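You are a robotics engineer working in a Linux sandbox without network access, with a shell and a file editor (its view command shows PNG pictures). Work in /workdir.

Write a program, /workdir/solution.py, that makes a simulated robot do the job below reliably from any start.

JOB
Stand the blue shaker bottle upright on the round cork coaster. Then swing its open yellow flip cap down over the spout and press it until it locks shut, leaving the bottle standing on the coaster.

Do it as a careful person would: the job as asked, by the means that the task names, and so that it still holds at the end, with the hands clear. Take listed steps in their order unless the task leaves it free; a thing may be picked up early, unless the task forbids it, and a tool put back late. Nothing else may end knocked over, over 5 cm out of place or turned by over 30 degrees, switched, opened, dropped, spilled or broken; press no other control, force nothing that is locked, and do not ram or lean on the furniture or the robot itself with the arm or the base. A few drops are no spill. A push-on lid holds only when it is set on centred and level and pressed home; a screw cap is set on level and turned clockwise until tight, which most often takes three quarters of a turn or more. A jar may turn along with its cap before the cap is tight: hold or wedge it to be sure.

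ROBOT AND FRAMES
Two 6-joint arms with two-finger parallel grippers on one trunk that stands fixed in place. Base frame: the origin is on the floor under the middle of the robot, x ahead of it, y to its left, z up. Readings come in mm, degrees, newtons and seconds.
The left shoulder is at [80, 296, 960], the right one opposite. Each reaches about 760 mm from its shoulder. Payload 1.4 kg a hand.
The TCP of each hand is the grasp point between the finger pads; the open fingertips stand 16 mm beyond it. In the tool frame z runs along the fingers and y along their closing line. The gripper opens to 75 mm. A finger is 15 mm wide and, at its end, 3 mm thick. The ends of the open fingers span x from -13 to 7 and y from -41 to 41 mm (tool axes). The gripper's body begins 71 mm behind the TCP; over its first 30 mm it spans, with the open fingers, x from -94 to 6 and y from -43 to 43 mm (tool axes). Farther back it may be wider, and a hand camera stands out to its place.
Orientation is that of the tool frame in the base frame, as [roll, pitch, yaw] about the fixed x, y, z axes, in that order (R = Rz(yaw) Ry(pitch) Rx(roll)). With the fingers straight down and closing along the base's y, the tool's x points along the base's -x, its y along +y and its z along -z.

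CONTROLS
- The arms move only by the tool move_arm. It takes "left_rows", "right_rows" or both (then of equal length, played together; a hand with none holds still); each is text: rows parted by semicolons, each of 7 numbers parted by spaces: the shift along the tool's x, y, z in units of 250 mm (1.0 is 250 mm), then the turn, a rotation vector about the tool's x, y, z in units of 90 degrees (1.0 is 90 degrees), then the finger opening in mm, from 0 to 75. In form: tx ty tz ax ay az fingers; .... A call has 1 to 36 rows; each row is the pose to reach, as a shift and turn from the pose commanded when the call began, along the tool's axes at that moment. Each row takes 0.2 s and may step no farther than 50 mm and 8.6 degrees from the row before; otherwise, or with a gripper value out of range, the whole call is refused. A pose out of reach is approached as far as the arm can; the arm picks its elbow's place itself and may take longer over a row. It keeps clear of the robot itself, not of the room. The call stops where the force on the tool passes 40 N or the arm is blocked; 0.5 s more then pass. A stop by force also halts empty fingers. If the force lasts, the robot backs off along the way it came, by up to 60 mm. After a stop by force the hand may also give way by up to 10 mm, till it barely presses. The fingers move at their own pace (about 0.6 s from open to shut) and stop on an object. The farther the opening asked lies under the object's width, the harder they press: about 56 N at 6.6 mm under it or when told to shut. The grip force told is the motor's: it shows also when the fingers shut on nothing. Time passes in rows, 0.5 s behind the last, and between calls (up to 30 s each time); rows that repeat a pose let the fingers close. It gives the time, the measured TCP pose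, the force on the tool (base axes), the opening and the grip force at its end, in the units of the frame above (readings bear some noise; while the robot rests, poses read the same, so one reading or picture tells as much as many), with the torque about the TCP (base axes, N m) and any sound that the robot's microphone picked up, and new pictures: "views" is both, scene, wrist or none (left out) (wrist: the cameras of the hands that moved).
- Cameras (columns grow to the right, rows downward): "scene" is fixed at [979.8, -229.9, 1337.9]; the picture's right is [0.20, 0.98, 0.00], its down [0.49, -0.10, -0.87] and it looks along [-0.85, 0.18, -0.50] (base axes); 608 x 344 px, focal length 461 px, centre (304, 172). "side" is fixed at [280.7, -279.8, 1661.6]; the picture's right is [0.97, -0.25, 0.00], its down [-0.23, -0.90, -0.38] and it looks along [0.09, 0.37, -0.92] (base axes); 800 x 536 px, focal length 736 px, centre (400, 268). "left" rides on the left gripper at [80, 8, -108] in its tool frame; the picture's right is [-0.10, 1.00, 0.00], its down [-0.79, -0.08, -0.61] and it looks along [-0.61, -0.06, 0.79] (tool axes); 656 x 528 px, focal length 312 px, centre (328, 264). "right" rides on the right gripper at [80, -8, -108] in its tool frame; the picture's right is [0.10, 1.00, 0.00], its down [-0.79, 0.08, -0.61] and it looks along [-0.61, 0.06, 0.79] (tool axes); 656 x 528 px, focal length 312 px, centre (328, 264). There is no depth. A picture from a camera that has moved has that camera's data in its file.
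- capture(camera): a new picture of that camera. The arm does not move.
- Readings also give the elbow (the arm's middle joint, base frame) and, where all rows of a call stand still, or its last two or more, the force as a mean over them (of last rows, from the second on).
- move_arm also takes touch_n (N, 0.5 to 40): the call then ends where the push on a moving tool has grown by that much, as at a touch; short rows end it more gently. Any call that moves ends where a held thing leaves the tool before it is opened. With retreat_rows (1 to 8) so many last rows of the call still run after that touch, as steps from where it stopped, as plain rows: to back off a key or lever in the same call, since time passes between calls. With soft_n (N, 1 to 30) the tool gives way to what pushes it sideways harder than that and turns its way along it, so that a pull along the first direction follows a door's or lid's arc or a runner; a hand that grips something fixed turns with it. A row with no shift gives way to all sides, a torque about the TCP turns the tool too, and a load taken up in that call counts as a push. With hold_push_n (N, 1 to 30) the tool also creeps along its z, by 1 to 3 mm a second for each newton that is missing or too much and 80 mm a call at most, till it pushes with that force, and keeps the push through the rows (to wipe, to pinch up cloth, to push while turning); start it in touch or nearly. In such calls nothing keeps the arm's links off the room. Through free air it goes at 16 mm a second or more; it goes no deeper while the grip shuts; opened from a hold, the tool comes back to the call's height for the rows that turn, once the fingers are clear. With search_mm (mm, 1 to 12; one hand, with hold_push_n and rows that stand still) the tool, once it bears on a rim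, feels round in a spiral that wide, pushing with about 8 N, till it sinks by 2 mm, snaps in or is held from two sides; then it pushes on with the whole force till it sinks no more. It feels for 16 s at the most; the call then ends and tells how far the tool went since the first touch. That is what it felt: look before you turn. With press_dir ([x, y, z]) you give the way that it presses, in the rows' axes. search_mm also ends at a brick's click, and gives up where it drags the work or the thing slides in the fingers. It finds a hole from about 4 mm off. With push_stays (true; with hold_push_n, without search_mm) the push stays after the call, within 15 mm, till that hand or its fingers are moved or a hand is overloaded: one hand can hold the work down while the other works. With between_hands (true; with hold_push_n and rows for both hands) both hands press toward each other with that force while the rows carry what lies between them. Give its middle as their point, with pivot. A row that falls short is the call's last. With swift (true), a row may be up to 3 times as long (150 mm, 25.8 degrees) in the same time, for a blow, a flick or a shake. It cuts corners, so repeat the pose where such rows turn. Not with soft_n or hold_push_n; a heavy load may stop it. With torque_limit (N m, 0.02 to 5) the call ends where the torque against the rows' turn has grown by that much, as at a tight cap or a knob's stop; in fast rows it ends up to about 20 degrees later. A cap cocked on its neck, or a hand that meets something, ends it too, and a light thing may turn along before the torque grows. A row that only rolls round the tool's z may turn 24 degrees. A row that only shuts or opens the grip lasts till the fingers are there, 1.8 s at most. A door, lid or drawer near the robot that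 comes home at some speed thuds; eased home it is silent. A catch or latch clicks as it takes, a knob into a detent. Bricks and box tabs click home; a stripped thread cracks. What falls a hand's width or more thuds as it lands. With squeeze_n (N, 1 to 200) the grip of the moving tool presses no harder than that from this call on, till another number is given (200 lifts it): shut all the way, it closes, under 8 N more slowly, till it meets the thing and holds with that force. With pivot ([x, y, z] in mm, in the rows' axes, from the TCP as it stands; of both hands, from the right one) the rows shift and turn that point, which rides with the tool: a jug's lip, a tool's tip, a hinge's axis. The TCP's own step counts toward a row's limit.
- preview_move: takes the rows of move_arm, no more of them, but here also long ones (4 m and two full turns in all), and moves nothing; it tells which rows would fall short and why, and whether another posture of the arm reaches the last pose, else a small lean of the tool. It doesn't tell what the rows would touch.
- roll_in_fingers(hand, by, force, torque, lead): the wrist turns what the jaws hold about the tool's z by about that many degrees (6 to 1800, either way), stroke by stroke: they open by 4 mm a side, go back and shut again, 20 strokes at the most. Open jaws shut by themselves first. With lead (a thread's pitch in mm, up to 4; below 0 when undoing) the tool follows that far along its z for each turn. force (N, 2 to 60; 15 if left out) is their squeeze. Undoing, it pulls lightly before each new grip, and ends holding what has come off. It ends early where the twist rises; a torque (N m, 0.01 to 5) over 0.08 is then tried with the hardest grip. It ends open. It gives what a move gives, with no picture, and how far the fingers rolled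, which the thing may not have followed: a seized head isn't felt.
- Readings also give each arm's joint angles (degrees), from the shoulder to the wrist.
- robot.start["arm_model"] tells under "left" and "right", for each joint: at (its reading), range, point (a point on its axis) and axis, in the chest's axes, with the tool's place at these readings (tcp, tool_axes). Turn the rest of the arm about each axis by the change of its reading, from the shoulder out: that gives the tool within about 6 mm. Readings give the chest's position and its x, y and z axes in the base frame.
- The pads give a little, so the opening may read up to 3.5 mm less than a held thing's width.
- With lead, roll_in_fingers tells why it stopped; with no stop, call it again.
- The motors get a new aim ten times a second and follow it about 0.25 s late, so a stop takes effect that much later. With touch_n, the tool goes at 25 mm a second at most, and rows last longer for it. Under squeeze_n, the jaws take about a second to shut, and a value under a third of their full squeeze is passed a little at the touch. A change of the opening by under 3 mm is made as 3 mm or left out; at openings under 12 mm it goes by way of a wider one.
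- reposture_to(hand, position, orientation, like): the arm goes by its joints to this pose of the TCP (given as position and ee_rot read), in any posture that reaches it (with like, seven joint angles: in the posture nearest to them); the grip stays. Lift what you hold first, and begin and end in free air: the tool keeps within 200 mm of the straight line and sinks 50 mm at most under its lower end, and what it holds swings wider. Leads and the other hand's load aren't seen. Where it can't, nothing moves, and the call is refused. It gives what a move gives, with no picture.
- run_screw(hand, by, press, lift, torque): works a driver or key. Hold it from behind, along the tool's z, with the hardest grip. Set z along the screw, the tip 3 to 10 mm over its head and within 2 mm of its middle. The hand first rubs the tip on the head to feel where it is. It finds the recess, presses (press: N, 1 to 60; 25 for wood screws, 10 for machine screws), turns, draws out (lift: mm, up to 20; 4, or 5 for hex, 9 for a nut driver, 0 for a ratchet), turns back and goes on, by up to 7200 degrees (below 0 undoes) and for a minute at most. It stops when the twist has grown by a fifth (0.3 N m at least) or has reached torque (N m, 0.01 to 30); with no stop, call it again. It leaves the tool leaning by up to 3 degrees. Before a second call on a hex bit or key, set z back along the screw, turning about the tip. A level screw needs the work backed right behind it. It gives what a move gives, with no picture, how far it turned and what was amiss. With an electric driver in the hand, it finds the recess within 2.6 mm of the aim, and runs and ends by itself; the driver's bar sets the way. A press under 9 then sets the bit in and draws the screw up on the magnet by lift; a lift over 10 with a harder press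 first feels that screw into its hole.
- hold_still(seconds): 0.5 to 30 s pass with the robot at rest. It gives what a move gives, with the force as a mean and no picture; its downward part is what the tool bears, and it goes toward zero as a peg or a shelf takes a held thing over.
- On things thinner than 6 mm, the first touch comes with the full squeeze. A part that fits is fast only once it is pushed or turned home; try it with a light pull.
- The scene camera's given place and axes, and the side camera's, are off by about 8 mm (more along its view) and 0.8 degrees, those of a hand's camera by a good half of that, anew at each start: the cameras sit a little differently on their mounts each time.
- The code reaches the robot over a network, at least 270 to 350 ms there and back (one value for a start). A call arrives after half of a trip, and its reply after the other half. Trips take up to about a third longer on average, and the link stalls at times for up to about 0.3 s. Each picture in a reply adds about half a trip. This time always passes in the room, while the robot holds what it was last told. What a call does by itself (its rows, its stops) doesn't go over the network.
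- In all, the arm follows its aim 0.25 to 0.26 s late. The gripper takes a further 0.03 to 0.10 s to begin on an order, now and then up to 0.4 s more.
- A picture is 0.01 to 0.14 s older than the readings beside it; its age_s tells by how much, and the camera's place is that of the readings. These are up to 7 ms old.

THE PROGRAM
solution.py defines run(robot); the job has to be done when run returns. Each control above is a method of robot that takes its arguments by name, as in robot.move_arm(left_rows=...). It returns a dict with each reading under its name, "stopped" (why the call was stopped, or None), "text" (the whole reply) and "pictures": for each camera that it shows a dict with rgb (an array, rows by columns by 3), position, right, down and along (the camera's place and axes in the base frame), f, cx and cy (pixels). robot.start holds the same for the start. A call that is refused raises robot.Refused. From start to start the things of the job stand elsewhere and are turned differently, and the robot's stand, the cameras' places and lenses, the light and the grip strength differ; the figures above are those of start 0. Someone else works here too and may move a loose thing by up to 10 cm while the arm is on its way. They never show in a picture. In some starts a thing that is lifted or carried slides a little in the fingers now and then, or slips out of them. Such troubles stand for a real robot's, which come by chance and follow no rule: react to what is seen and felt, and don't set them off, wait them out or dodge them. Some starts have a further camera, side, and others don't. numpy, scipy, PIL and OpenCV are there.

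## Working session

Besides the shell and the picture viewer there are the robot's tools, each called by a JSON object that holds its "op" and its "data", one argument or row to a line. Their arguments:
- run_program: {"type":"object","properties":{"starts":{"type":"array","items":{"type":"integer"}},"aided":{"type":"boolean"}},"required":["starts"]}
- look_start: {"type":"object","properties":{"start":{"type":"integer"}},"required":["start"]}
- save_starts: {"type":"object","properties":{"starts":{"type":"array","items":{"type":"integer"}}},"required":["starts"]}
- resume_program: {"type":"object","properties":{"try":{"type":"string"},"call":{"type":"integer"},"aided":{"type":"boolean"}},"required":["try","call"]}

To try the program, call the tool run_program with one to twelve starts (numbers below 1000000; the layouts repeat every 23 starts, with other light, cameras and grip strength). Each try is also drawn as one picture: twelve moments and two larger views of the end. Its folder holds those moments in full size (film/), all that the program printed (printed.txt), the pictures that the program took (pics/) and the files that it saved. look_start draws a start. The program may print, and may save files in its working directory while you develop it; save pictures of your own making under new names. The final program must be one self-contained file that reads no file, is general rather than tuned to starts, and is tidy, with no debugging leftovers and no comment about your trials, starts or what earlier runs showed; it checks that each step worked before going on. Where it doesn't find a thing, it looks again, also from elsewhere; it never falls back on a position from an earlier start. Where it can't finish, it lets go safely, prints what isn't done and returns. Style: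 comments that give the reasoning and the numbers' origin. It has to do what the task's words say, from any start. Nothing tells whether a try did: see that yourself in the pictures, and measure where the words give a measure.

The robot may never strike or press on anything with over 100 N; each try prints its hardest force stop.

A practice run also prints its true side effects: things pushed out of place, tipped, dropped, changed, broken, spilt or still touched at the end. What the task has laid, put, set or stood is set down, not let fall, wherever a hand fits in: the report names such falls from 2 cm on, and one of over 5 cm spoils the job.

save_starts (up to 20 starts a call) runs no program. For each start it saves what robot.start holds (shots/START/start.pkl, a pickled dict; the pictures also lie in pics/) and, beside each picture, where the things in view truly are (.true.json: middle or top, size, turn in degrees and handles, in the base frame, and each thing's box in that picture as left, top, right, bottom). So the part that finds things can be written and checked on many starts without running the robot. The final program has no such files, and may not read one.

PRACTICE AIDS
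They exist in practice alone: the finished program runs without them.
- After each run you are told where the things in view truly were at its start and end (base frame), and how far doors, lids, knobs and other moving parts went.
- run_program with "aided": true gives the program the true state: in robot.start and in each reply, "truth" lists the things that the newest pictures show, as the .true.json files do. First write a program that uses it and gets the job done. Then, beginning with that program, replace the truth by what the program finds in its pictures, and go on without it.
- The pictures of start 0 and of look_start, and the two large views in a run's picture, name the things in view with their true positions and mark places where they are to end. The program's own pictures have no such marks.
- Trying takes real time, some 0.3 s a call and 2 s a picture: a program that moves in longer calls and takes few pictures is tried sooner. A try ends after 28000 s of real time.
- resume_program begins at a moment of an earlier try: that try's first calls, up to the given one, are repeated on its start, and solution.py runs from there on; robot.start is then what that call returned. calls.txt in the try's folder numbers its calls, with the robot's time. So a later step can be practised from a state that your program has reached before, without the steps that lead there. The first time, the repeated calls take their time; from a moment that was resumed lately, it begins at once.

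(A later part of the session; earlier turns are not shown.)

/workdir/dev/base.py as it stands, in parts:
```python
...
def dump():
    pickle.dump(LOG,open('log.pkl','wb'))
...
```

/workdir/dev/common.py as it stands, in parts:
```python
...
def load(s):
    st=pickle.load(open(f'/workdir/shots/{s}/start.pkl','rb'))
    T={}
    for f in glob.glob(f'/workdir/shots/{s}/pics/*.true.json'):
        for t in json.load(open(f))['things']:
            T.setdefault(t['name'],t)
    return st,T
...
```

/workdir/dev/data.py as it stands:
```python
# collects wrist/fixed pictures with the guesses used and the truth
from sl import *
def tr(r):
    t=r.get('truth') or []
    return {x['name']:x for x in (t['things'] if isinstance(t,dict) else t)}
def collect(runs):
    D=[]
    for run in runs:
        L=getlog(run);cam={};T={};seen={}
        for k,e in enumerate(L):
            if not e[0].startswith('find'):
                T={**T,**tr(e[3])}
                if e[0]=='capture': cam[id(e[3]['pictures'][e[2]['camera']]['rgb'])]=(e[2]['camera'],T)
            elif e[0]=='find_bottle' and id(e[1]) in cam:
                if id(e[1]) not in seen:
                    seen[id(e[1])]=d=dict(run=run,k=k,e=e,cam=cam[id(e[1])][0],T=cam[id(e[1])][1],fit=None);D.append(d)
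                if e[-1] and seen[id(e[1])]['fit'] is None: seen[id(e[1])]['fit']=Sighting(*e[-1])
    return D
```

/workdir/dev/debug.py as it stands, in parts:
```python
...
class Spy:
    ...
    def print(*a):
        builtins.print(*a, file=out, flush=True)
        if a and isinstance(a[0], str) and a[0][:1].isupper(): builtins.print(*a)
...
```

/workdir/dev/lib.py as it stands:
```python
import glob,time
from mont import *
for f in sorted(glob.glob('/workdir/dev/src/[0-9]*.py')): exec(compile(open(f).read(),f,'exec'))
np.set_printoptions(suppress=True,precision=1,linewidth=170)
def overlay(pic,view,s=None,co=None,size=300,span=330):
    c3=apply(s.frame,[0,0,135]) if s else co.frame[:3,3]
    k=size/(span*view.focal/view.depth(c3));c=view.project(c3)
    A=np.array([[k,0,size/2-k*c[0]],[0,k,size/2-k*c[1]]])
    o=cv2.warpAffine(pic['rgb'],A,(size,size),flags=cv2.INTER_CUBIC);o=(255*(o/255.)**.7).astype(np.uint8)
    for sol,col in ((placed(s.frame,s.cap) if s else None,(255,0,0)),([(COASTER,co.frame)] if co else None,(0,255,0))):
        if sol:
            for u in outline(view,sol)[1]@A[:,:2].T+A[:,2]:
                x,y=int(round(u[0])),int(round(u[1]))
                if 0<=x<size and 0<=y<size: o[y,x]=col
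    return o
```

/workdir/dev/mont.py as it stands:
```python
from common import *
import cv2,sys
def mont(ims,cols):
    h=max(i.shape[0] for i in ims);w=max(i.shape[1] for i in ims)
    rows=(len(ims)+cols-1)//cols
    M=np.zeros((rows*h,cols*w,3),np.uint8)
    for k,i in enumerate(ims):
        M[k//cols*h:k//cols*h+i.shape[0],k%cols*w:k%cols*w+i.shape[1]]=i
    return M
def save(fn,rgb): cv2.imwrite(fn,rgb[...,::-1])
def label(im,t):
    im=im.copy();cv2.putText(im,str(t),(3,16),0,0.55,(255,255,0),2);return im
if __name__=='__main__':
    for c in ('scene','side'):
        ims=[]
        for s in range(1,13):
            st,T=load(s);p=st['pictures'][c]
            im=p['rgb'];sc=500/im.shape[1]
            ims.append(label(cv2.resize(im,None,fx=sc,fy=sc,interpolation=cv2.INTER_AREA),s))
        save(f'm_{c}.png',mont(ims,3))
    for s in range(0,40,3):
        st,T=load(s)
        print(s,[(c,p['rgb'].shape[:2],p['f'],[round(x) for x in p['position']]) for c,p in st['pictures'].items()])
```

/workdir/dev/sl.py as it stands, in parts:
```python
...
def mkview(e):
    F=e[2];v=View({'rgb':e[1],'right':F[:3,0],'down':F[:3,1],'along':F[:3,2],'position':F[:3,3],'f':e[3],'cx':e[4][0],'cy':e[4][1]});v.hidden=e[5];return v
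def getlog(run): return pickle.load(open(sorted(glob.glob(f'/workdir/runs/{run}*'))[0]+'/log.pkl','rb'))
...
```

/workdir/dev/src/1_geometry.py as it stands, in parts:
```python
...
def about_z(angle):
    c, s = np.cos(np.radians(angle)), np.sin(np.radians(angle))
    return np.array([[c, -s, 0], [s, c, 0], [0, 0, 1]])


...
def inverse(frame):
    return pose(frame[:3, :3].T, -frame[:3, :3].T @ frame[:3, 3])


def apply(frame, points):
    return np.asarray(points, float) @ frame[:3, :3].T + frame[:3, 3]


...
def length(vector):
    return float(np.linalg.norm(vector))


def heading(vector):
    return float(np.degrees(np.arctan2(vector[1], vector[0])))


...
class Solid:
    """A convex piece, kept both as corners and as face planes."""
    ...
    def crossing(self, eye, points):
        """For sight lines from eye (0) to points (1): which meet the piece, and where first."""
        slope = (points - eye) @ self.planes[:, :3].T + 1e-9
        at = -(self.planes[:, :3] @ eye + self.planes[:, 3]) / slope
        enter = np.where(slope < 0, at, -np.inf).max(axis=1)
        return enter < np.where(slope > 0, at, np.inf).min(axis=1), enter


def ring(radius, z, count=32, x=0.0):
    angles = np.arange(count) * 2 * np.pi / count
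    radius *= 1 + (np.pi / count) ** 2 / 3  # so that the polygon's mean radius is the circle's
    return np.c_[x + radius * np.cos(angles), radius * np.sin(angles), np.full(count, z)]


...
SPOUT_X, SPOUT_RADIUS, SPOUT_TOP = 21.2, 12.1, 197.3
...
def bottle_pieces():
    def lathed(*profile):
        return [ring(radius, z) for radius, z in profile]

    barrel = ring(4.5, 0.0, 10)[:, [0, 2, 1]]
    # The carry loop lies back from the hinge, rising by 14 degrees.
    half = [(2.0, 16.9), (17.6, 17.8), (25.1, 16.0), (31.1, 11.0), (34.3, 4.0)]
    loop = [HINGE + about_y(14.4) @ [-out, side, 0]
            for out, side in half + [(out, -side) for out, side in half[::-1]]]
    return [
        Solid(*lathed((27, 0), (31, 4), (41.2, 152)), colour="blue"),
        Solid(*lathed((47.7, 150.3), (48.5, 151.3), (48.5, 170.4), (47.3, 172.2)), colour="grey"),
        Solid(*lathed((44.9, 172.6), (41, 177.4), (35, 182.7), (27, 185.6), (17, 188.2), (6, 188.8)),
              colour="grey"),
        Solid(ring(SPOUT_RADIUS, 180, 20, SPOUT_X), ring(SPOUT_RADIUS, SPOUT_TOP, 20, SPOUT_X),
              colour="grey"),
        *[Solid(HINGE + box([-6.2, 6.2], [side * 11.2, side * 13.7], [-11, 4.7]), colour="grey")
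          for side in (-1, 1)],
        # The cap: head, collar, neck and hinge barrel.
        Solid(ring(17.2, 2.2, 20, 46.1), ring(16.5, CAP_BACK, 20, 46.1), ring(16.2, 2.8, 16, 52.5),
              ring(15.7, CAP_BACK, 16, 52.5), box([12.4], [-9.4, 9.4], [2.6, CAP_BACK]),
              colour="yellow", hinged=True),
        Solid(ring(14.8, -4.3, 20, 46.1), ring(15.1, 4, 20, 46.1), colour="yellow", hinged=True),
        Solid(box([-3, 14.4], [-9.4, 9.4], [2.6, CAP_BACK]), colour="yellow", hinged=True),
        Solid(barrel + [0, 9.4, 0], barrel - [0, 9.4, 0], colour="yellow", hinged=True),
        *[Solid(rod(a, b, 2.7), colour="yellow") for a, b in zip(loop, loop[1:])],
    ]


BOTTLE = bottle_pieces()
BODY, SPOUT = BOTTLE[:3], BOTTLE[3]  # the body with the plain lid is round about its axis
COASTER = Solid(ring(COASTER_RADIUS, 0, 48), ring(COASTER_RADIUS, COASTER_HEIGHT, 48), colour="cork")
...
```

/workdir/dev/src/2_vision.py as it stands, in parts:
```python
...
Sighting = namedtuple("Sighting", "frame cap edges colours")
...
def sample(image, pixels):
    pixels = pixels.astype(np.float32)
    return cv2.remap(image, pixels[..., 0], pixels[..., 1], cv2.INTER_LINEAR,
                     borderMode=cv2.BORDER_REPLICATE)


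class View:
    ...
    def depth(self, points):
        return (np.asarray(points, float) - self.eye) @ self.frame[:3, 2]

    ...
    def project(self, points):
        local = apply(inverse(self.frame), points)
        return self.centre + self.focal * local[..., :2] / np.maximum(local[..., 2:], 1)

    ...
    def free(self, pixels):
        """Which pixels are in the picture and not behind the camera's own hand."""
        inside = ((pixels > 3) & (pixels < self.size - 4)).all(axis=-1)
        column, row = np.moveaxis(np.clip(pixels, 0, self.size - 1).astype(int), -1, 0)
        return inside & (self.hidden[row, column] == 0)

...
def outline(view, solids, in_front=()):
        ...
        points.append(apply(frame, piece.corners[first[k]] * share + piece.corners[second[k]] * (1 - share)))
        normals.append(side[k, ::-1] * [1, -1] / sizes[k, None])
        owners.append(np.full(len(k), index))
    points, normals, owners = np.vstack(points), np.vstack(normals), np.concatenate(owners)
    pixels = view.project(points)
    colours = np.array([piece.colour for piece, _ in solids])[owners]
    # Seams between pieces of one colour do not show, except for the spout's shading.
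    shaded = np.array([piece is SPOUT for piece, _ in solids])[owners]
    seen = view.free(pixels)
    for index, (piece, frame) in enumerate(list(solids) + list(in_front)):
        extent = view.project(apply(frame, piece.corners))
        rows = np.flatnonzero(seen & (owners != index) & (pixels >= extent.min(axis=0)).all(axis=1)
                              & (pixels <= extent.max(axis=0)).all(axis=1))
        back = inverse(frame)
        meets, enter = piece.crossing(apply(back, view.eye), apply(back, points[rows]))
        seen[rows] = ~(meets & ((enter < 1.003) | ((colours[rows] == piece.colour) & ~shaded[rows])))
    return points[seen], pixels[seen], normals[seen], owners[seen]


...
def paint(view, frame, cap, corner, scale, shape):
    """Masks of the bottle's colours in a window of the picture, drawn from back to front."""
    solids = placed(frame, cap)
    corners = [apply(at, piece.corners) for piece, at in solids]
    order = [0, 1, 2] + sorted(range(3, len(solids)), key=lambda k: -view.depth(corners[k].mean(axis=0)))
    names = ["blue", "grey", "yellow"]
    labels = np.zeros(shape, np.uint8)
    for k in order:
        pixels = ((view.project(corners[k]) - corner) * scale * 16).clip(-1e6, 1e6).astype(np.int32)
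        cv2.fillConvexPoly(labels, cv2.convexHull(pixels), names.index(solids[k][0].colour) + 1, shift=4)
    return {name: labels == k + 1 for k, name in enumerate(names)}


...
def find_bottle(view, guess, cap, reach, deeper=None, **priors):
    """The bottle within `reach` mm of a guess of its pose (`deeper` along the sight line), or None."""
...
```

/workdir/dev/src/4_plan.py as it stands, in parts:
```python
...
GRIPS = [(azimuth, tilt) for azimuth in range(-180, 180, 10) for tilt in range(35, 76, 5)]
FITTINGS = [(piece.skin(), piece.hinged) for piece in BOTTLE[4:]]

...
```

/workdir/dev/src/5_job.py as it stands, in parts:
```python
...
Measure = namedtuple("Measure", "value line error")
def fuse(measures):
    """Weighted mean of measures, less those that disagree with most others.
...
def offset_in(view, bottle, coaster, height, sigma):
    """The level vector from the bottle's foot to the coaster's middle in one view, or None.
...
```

View /workdir/dev/m.png

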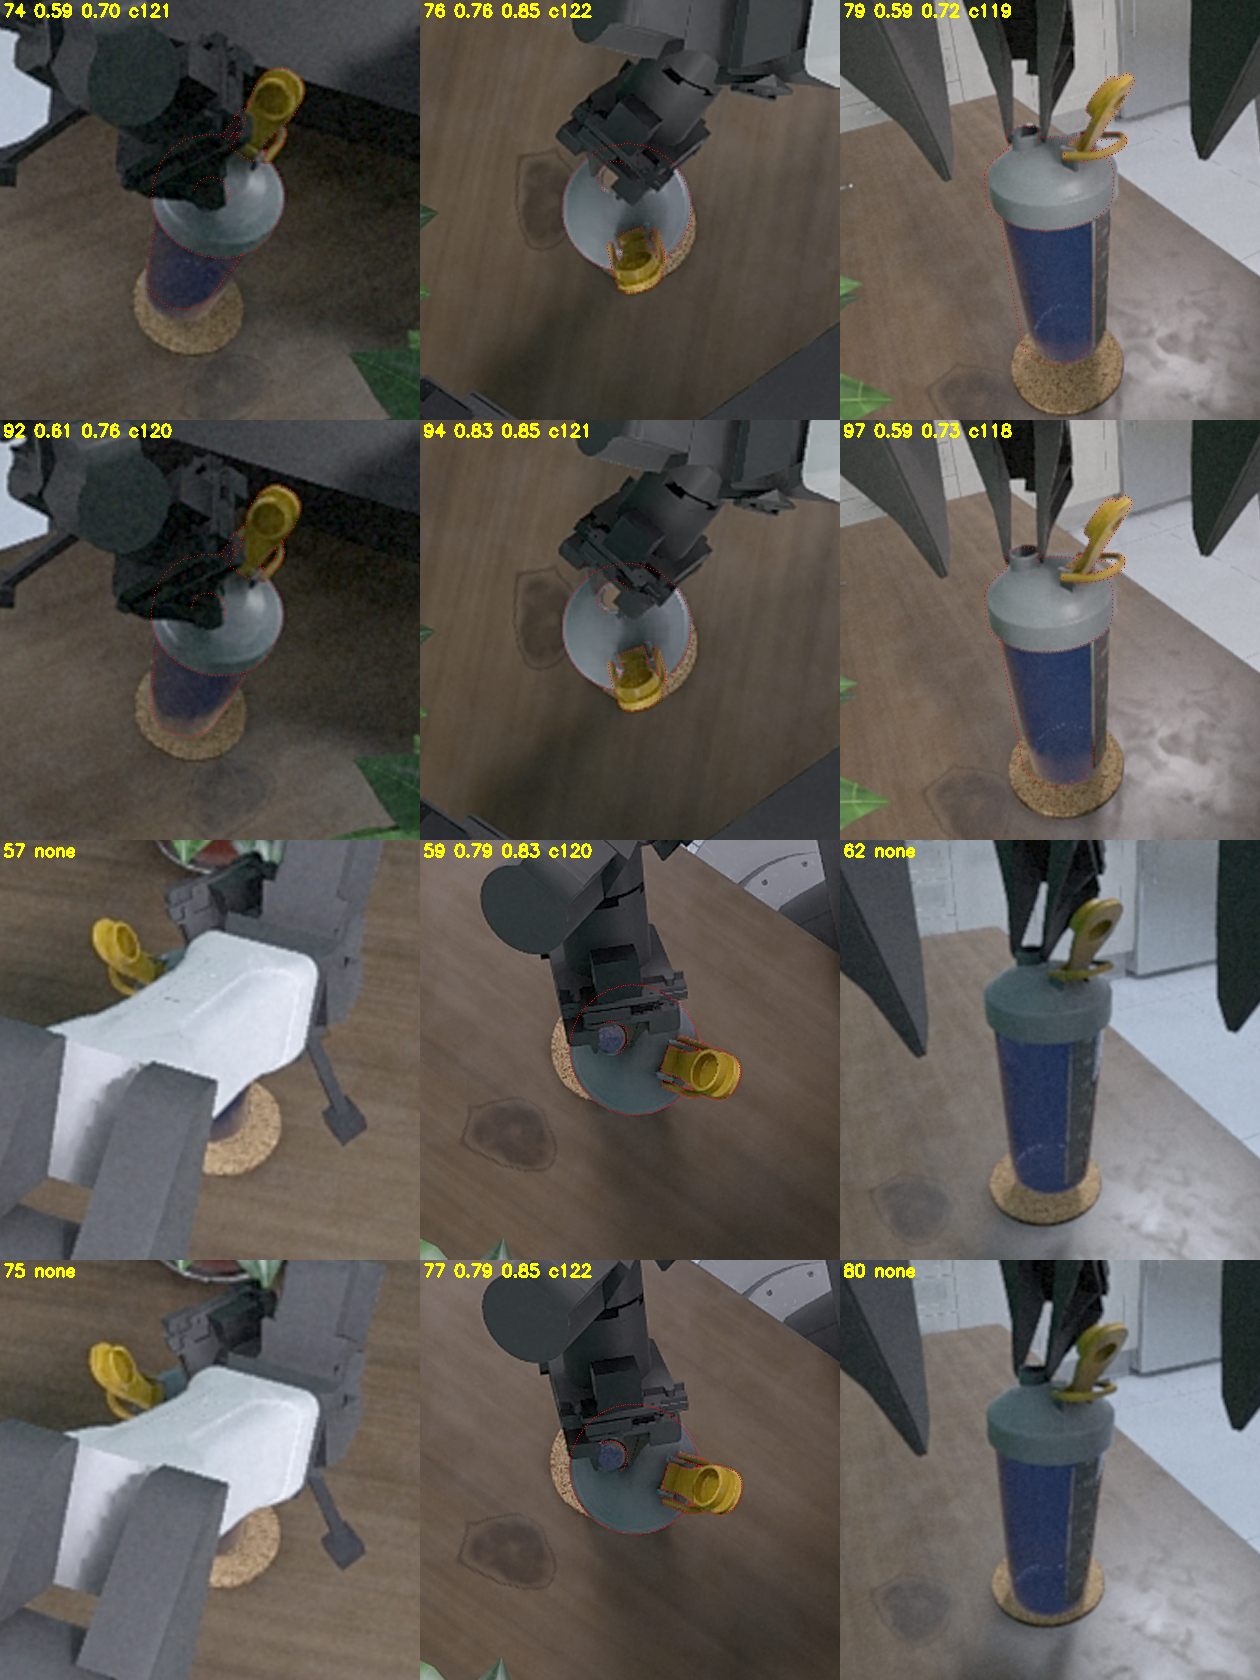

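```bash
cd /workdir/dev && python3 sl.py 014_start12 79,97 820 && cp m.png m1.png && python3 sl.py 014_start10 139,161 820 && python3 -c "
import cv2,numpy as np
a=cv2.imread('m1.png');b=cv2.imread('m.png');cv2.imwrite('m.png',np.vstack([a,b]))"; cat t14.py; cat t13.py | head -20
```

```text
# fused held offsets
from data import *
from multiprocessing import Pool
import sys
def cases(run):
    L=getlog(run);T={};out=[];w=75;cam={};grp=0;seen=set()
    for k,e in enumerate(L):
        if not e[0].startswith('find'):
            T={**T,**tr(e[3])};w=e[3].get('right_gripper_width',w)
            if e[0]=='capture': cam[id(e[3]['pictures'][e[2]['camera']]['rgb'])]=e[2]['camera']
            else: grp=k
        elif e[0]=='find_bottle' and 19<w<26 and cam.get(id(e[1]),'right')!='right' and id(e[1]) not in seen:
            seen.add(id(e[1]));out.append((run,grp,e,cam[id(e[1])],T))
    return out
D=sum((cases(r) for r in sys.argv[1:]),[])
def one(i):
    run,grp,e,cam,T=D[i];v=mkview(e);v.aim_error=4 if cam=='left' else .8
    b=np.array(T['shaker bottle']['centre']);ax=np.array(T['shaker lid']['centre'])-b;foot=b-84*ax/length(ax);C=np.array(T['coaster']['centre'])-[0,0,3]
    true=(C-foot)*[1,1,0];h,sg=(22,6) if foot[2]-705>12 else (6,1)
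    f=max((find_bottle(v,e[6][0],cap,e[6][2],**e[7]) for cap in (120.,None)),key=merit)
    m=f and offset_in(v,f,C,h,sg)
    return (run,grp,round(foot[2]-705)),cam,true,m and tuple(m),f and f.edges
R=Pool(2).map(one,range(len(D)));G={}
for key,cam,true,m,e in R:
    G.setdefault(key,[true])
    if m: G[key].append((cam,Measure(*m),e))
for key,(true,*ms) in G.items():
    o=f'{key[0]} h{key[2]:2d} '
    for cam,m,e in ms:
        er=(m.value-true)@about_z(heading(m.line));o+=f'| {cam:5s} e{e:.2f} dep{np.degrees(np.arcsin(-m.line[2]/length(m.line))):3.0f} al{er[0]:4.0f} ac{er[1]:3.0f} '
    g=[m for _,m,e in ms if e>.7]
    if g: o+='=> 3d %.0f 2d %.0f'%(length((fuse(g)-true)[:2]),length((fuse([m._replace(line=m.line*[1,1,0]) for m in g])-true)[:2]))
    print(o)
# held offsets: error per camera, full fit vs body-only fit
from data import *
from multiprocessing import Pool
import sys
def cases(run):
    L=getlog(run);T={};out=[];w=75;cam={}
    for k,e in enumerate(L):
        if not e[0].startswith('find'):
            T={**T,**tr(e[3])};w=e[3].get('right_gripper_width',w)
            if e[0]=='capture': cam[id(e[3]['pictures'][e[2]['camera']]['rgb'])]=e[2]['camera']
        elif e[0]=='find_bottle' and 19<w<26 and cam.get(id(e[1]),'right')!='right':
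            out.append((run,k,e,cam[id(e[1])],T))
    return out
D=sum((cases(r) for r in sys.argv[1:]),[])
def one(i):
    run,k,e,cam,T=D[i];v=mkview(e);v.aim_error=4 if cam=='left' else .8
    b=np.array(T['shaker bottle']['centre']);ax=np.array(T['shaker lid']['centre'])-b;foot=b-84*ax/length(ax);C=np.array(T['coaster']['centre'])-[0,0,3]
    true=(C-foot)*[1,1,0];h,sg=(22,6) if foot[2]-705>12 else (6,1)
    o=f'{run} {k:3d} {cam:5s} h{foot[2]-705:3.0f}';res=[];im=None
    for cap in (e[6][1] or 120.,None):
```

View /workdir/dev/m.png

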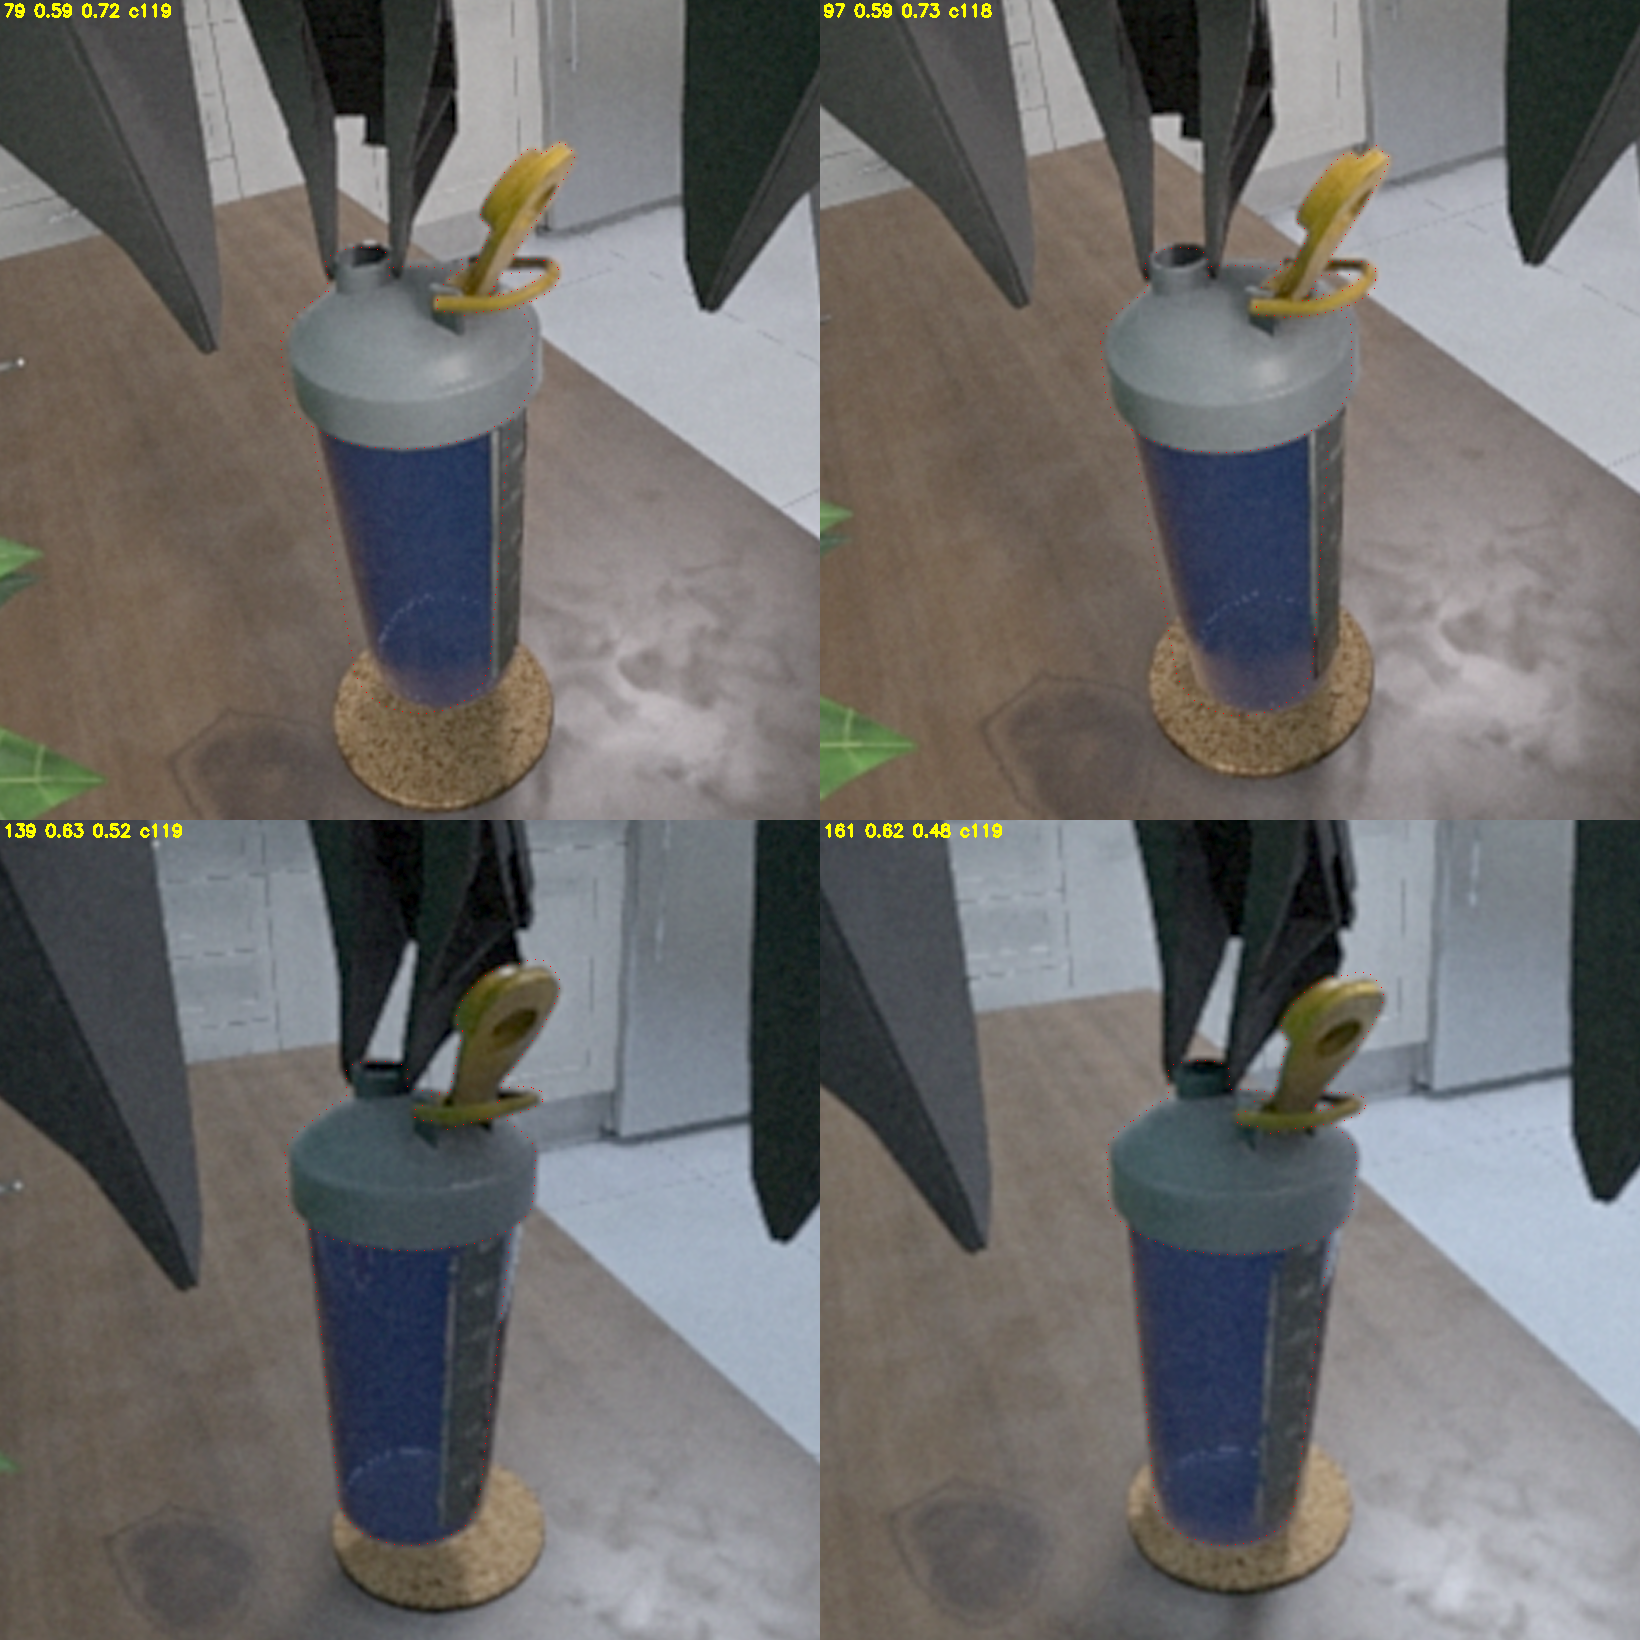

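```bash
cd /workdir/dev && cat data.py && cat > lab.py <<'E'
from data import *
import sys
acc=[];az=np.radians(np.arange(0,360,1.));zs=np.arange(0,152,.5)[::-1]
R=np.interp(zs,[0,4,152],[27,31,41.2])
P=np.dstack([R[:,None]*np.cos(az),R[:,None]*np.sin(az),zs[:,None]+0*az]);N=np.dstack([np.cos(az)+0*zs[:,None],np.sin(az)+0*zs[:,None],0*P[...,0]])
runs=[os.path.basename(d) for d in sorted(glob.glob('/workdir/runs/01[134]*'))]
S=np.zeros(P.shape);W=np.zeros(P.shape[:2]);ims=[]
for r in runs:
    for e in getlog(r):
        if e[0]=='find_bottle' and e[-1] and e[-1][2]>.8 and e[3]<380:
            v=mkview(e);F=e[-1][0];Q=apply(F,P);d=v.eye-Q;dist=np.linalg.norm(d,axis=2);d/=dist[...,None]
            c=((N@F[:3,:3].T)*d).sum(2);px=v.project(Q)
            loc=apply(inverse(F),v.eye);meets,_=BOTTLE[1].crossing(loc,P.reshape(-1,3))
            w=(c>.6)*v.free(px)*~meets.reshape(c.shape)*(300/dist)**2
            if w.sum()>1000:
                im=sample(e[1].astype(np.float32),px);S+=im*w[...,None];W+=w
o=(S/np.maximum(W,1e-6)[...,None]);o=(255*(o/255)**.6).astype(np.uint8);o=cv2.resize(o,None,fx=4,fy=2,interpolation=cv2.INTER_CUBIC)
for a in range(0,360,20): cv2.putText(o,str(a),(a*4,12),0,.4,(255,255,0));cv2.line(o,(a*4,14),(a*4,24),(255,255,0))
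for z in range(0,152,20): cv2.putText(o,str(z),(0,int((152-z)*4)),0,.4,(255,255,0))
save('m.png',o)
E
sed -i '1a import os' lab.py; OMP_NUM_THREADS=1 python3 lab.py
```

```text
# collects wrist/fixed pictures with the guesses used and the truth
from sl import *
def tr(r):
    t=r.get('truth') or []
    return {x['name']:x for x in (t['things'] if isinstance(t,dict) else t)}
def collect(runs):
    D=[]
    for run in runs:
        L=getlog(run);cam={};T={};seen={}
        for k,e in enumerate(L):
            if not e[0].startswith('find'):
                T={**T,**tr(e[3])}
                if e[0]=='capture': cam[id(e[3]['pictures'][e[2]['camera']]['rgb'])]=(e[2]['camera'],T)
            elif e[0]=='find_bottle' and id(e[1]) in cam:
                if id(e[1]) not in seen:
                    seen[id(e[1])]=d=dict(run=run,k=k,e=e,cam=cam[id(e[1])][0],T=cam[id(e[1])][1],fit=None);D.append(d)
                if e[-1] and seen[id(e[1])]['fit'] is None: seen[id(e[1])]['fit']=Sighting(*e[-1])
    return D
```

View /workdir/dev/m.png

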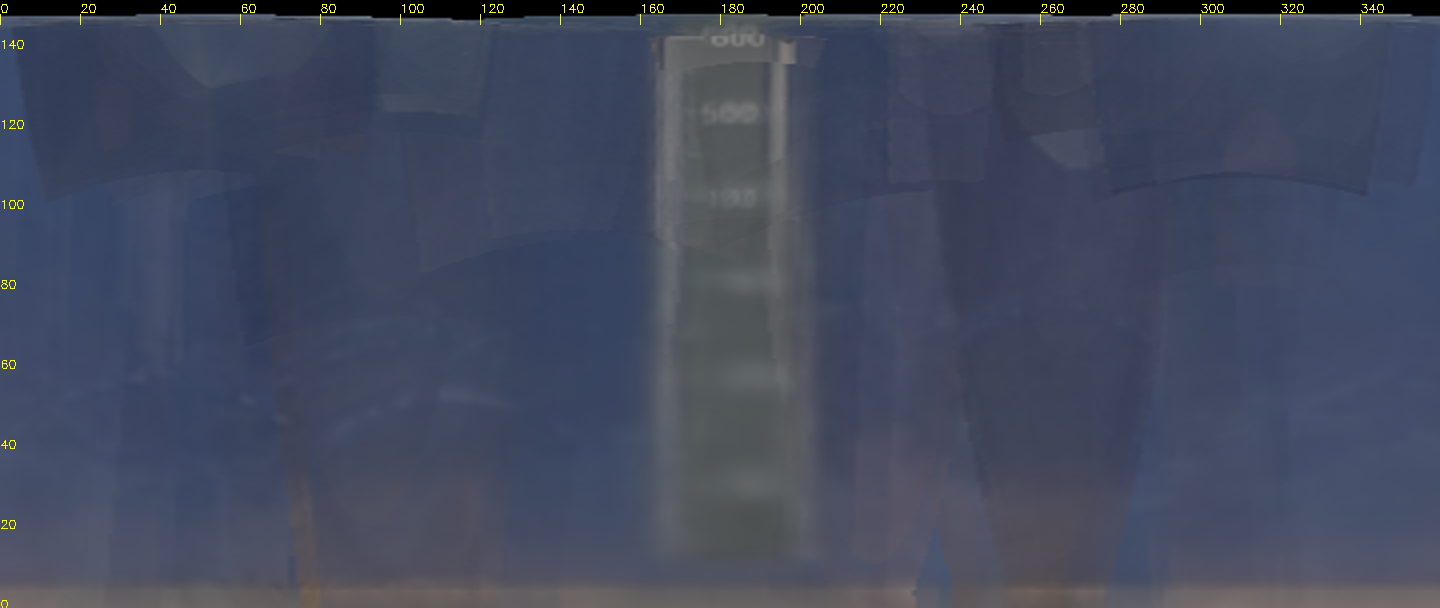

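```bash
cd /workdir/dev && cp -r src src_v2 && cat > t16.py <<'E'
# held offsets per camera + fused; prints statistics
from data import *
from multiprocessing import Pool
import sys,os
def cases(run):
    L=getlog(run);T={};out=[];w=75;cam={};grp=0;seen=set()
    for k,e in enumerate(L):
        if not e[0].startswith('find'):
            T={**T,**tr(e[3])};w=e[3].get('right_gripper_width',w)
            if e[0]=='capture': cam[id(e[3]['pictures'][e[2]['camera']]['rgb'])]=e[2]['camera']
            else: grp=k
        elif e[0]=='find_bottle' and 19<w<26 and cam.get(id(e[1]),'right')!='right' and id(e[1]) not in seen:
            seen.add(id(e[1]));out.append((run,grp,e,cam[id(e[1])],T,k))
    return out
runs=sorted(os.path.basename(d) for a in sys.argv[2:] for d in glob.glob(f'/workdir/runs/{a}*'))
def getlog(run): return pickle.load(open(f'/workdir/runs/{run}/log.pkl','rb'))
def one(run):
  R=[]
  for run,grp,e,cam,T,k in cases(run):
    v=mkview(e);v.aim_error=4 if cam=='left' else .8
    b=np.array(T['shaker bottle']['centre']);ax=np.array(T['shaker lid']['centre'])-b;foot=b-84*ax/length(ax);C=np.array(T['coaster']['centre'])-[0,0,3]
    true=(C-foot)*[1,1,0];h,sg=(22,6) if foot[2]-705>12 else (6,1)
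    f=max((find_bottle(v,e[6][0],cap,*e[6][2:],**e[7]) for cap in (120.,None)),key=merit)
    m=f and offset_in(v,f,C,h,sg)
    R.append(((run,grp,round(foot[2]-705)),cam,true,m and tuple(m),f.edges if f else 0,k))
  return R
R=sum(Pool(2).map(one,runs,1),[]);pickle.dump(R,open(sys.argv[1],'wb'))
E
cat > t17.py <<'E'
from lib import *
import sys
for f in sys.argv[1:]:
    R=pickle.load(open(f,'rb'));print(f)
    for cam in ('scene','side','left'):
        r=[x for x in R if x[1]==cam];E=np.array([x[4] for x in r])
        for lo,hi in ((.58,.67),(.67,.75),(.75,1)):
            er=np.array([(x[3][0]-x[2])@about_z(heading(x[3][1])) for x in r if x[3] and lo<x[4]<=hi]).reshape(-1,3)
            if len(er): print(f' {cam:5s} n{len(r)} none{(E==0).sum():2d} e{lo}-{hi} n{len(er):2d} along {er[:,0].mean():5.1f}+-{er[:,0].std():4.1f} across {er[:,1].mean():5.1f}+-{er[:,1].std():4.1f} max {np.linalg.norm(er,axis=1).max():.0f}')
    for cams in (('scene','side','left'),('scene','left')):
      for thr in (.58,.62,.67):
        G={}
        for key,cam,true,m,e,k in R:
            G.setdefault(key,[true])
            if m and e>thr and cam in cams: G[key].append(Measure(*m))
        er=np.array([length((fuse(g[1:])-g[0])[:2]) for g in G.values() if g[1:]])
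        print(' fused',len(cams),thr,'n',len(G),'none',len(G)-len(er),'mean %.1f p90 %.1f max %.1f'%(er.mean(),np.percentile(er,90),er.max()))
E
time OMP_NUM_THREADS=1 python3 t16.py h0.pkl 013 014 && python3 t17.py h0.pkl
```

```text
h0.pkl
 scene n38 none 6 e0.58-0.67 n 8 along  -5.4+- 9.8 across   2.9+- 4.5 max 21
 scene n38 none 6 e0.67-0.75 n 5 along  -7.3+- 4.7 across  -0.6+- 3.1 max 15
 scene n38 none 6 e0.75-1 n18 along   3.3+- 5.5 across  -0.7+- 1.9 max 14
 side  n38 none 4 e0.58-0.67 n 3 along  -0.6+- 3.5 across   0.4+- 9.4 max 14
 side  n38 none 4 e0.67-0.75 n 7 along   1.4+- 2.2 across   0.1+- 1.2 max 6
 side  n38 none 4 e0.75-1 n 6 along  -1.1+- 5.1 across   0.1+- 3.5 max 14
 left  n38 none 2 e0.58-0.67 n11 along  -4.5+- 8.1 across  -6.0+- 3.0 max 18
 left  n38 none 2 e0.67-0.75 n 9 along   0.3+- 4.8 across  -2.0+- 2.1 max 11
 left  n38 none 2 e0.75-1 n16 along   3.6+- 5.3 across  -0.5+- 1.2 max 11
 fused 3 0.58 n 38 none 2 mean 4.0 p90 9.5 max 13.1
 fused 3 0.62 n 38 none 4 mean 4.5 p90 10.5 max 20.6
 fused 3 0.67 n 38 none 6 mean 3.6 p90 7.6 max 13.1
 fused 2 0.58 n 38 none 2 mean 4.4 p90 8.0 max 14.0
 fused 2 0.62 n 38 none 4 mean 4.8 p90 9.5 max 20.6
 fused 2 0.67 n 38 none 7 mean 3.9 p90 7.7 max 14.0
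real	1m6.873s
user	2m4.825s
sys	0m1.218s
```

```bash
cd /workdir/dev && python3 - <<'E'
import re
p='src/1_geometry.py';s=open(p).read()
s=s.replace('''              colour="grey"),
        Solid(ring(SPOUT_RADIUS, 180''','''              colour="grey"),
        # The measuring scale is printed on the wall under the hinge, 35 degrees wide.
        Solid(ring(32.0, 11, 144)[65:80:2], ring(41.7, 152, 144)[65:80:2], colour="grey"),
        Solid(ring(SPOUT_RADIUS, 180''')
s=s.replace('''BODY, SPOUT = BOTTLE[:3], BOTTLE[3]  # the body with the plain lid is round about its axis''','''BODY, SCALE, SPOUT = BOTTLE[:4], BOTTLE[3], BOTTLE[4]  # a holding hand leaves the body in view''')
open(p,'w').write(s)
p='src/2_vision.py';s=open(p).read()
s=s.replace('''        seen[rows] = ~(meets & ((enter < 1.003) | ((colours[rows] == piece.colour) & ~shaded[rows])))''',
'''        seen[rows] = ~(meets & ((enter < flush[rows]) | ((colours[rows] == piece.colour) & ~shaded[rows])))''')
s=s.replace('''    seen = view.free(pixels)
''','''    # Nor do points that lie flush on another piece, except for the printed scale's.
    flush = np.array([1.0 if piece is SCALE else 1.003 for piece, _ in solids])[owners]
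    seen = view.free(pixels)
''')
s=s.replace('''    order = [0, 1, 2] + sorted(range(3, len(solids)), key=lambda k: -view.depth(corners[k].mean(axis=0)))''',
'''    order = [0, 3, 1, 2] if apply(inverse(frame), view.eye)[0] < 0 else [0, 1, 2]  # the scale, if on this side
    order += sorted(range(4, len(solids)), key=lambda k: -view.depth(corners[k].mean(axis=0)))''')
open(p,'w').write(s)
p='src/4_plan.py';s=open(p).read()
s=s.replace('BOTTLE[4:]','BOTTLE[5:]')
open(p,'w').write(s)
E
time OMP_NUM_THREADS=1 python3 t16.py h1.pkl 013 014 && python3 t17.py h1.pkl
```

```text
h1.pkl
 scene n38 none 6 e0.58-0.67 n 6 along  -7.1+- 8.9 across   1.5+- 2.7 max 20
 scene n38 none 6 e0.67-0.75 n 7 along  -7.8+- 4.0 across  -0.4+- 3.2 max 15
 scene n38 none 6 e0.75-1 n18 along   3.8+- 4.9 across  -1.1+- 1.4 max 14
 side  n38 none 5 e0.58-0.67 n 5 along  -0.3+- 3.5 across   2.1+- 6.6 max 14
 side  n38 none 5 e0.67-0.75 n 4 along   1.5+- 2.9 across  -0.0+- 1.6 max 7
 side  n38 none 5 e0.75-1 n 6 along  -1.3+- 5.0 across  -0.4+- 3.5 max 14
 left  n38 none 0 e0.58-0.67 n 5 along   3.8+- 2.4 across  -0.1+- 1.2 max 8
 left  n38 none 0 e0.67-0.75 n16 along   1.9+- 4.5 across  -1.2+- 2.2 max 11
 left  n38 none 0 e0.75-1 n17 along   3.3+- 5.2 across  -0.9+- 1.6 max 11
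 fused 3 0.58 n 38 none 0 mean 3.5 p90 7.3 max 13.2
 fused 3 0.62 n 38 none 0 mean 3.5 p90 7.3 max 13.2
 fused 3 0.67 n 38 none 3 mean 3.2 p90 5.1 max 13.2
 fused 2 0.58 n 38 none 0 mean 3.8 p90 7.6 max 13.6
 fused 2 0.62 n 38 none 0 mean 3.8 p90 7.6 max 13.6
 fused 2 0.67 n 38 none 4 mean 3.5 p90 5.1 max 13.6
real	0m54.960s
user	1m43.971s
sys	0m0.831s
```

```bash
cd /workdir/dev && cat > t18.py <<'E'
# refit all hand-camera calls as logged; compare quality with the logged result
from data import *
from multiprocessing import Pool
import sys,os
runs=sorted(os.path.basename(d) for a in sys.argv[1:] for d in glob.glob(f'/workdir/runs/{a}*'))
def one(run):
    L=pickle.load(open(f'/workdir/runs/{run}/log.pkl','rb'));cam={};seen=set();R=[]
    for k,e in enumerate(L):
        if e[0]=='capture': cam[id(e[3]['pictures'][e[2]['camera']]['rgb'])]=e[2]['camera']
        elif e[0]=='find_bottle' and cam.get(id(e[1]))=='right' and id(e[1]) not in seen and e[7].get('yaw_sigma'):
            seen.add(id(e[1]));v=mkview(e);v.aim_error=4
            f=find_bottle(v,*e[6],**e[7]);o=e[-1] and Sighting(*e[-1])
            R.append((run,k,o.edges if o else 0,f.edges if f else 0,o.colours if o else 0,f.colours if f else 0,length(apply(f.frame,[21,0,190])-apply(o.frame,[21,0,190])) if f and o else -1))
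    return R
R=sum(Pool(2).map(one,runs,1),[]);A=np.array([r[2:] for r in R])
print(len(R),'mean',A.mean(0).round(3).tolist(),'none',(A[:,:2]==0).sum(0))
for r in R:
    if min(r[2],r[3])<.68 or r[6]>3: print(r[0],r[1],np.round(r[2:],2).tolist())
E
time OMP_NUM_THREADS=1 python3 t18.py 012_start38 013 014
```

```text
244 mean [0.809, 0.805, 0.891, 0.904, 0.173] none [2 1]
012_start38 28 [0, 0, 0, 0, -1]
012_start38 49 [0.67, 0.75, 0.75, 0.83, 0.47]
012_start38 57 [0.66, 0.73, 0.75, 0.85, 0.22]
012_start38 70 [0.63, 0.63, 0.86, 0.86, 0.0]
014_start12 36 [0.68, 0.67, 0.91, 0.91, 0.01]
014_start12 70 [0.67, 0.66, 0.89, 0.89, 0.03]
014_start12 125 [0.66, 0.65, 0.91, 0.89, 5.14]
014_start12 129 [0.62, 0.64, 0.88, 0.88, 0.12]
014_start12 139 [0.61, 0.61, 0.86, 0.86, 0.04]
014_start12 143 [0.6, 0.59, 0.87, 0.87, 0.14]
014_start12 149 [0.61, 0.6, 0.87, 0.87, 0.11]
014_start12 152 [0.65, 0.65, 0.87, 0.87, 0.13]
014_start12 244 [0.64, 0.63, 0.9, 0.9, 0.16]
014_start12 248 [0.67, 0.67, 0.88, 0.88, 0.58]
014_start12 260 [0.66, 0.66, 0.86, 0.86, 0.1]
014_start12 264 [0.65, 0.65, 0.87, 0.88, 0.04]
014_start12 270 [0.64, 0.63, 0.87, 0.87, 0.11]
014_start12 273 [0.65, 0.65, 0.87, 0.87, 0.02]
014_start16 21 [0.82, 0.8, 0.89, 0.9, 3.61]
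014_start18 108 [0.69, 0.59, 0.78, 0.87, 2.98]
014_start22 126 [0.72, 0.66, 0.87, 0.91, 0.11]
014_start38 21 [0.67, 0.73, 0.76, 0.86, 0.23]
014_start38 115 [0.71, 0.68, 0.82, 0.87, 0.25]
014_start9 103 [0.0, 0.74, 0.0, 0.92, -1.0]
real	1m10.399s
user	2m13.624s
sys	0m1.142s
```

```bash
cd /workdir/dev && python3 sl.py 014_start12 139,143,125 540 && cp m.png m1.png && python3 sl.py 012_start38 25,28,70 540 && cp m.png m2.png && python3 sl.py 014_start18 108,108,108 540 && python3 -c "
import cv2,numpy as np
a=cv2.imread('m1.png');b=cv2.imread('m2.png');cv2.imwrite('m.png',np.vstack([a,b]))"
```

```text
(no output)
```

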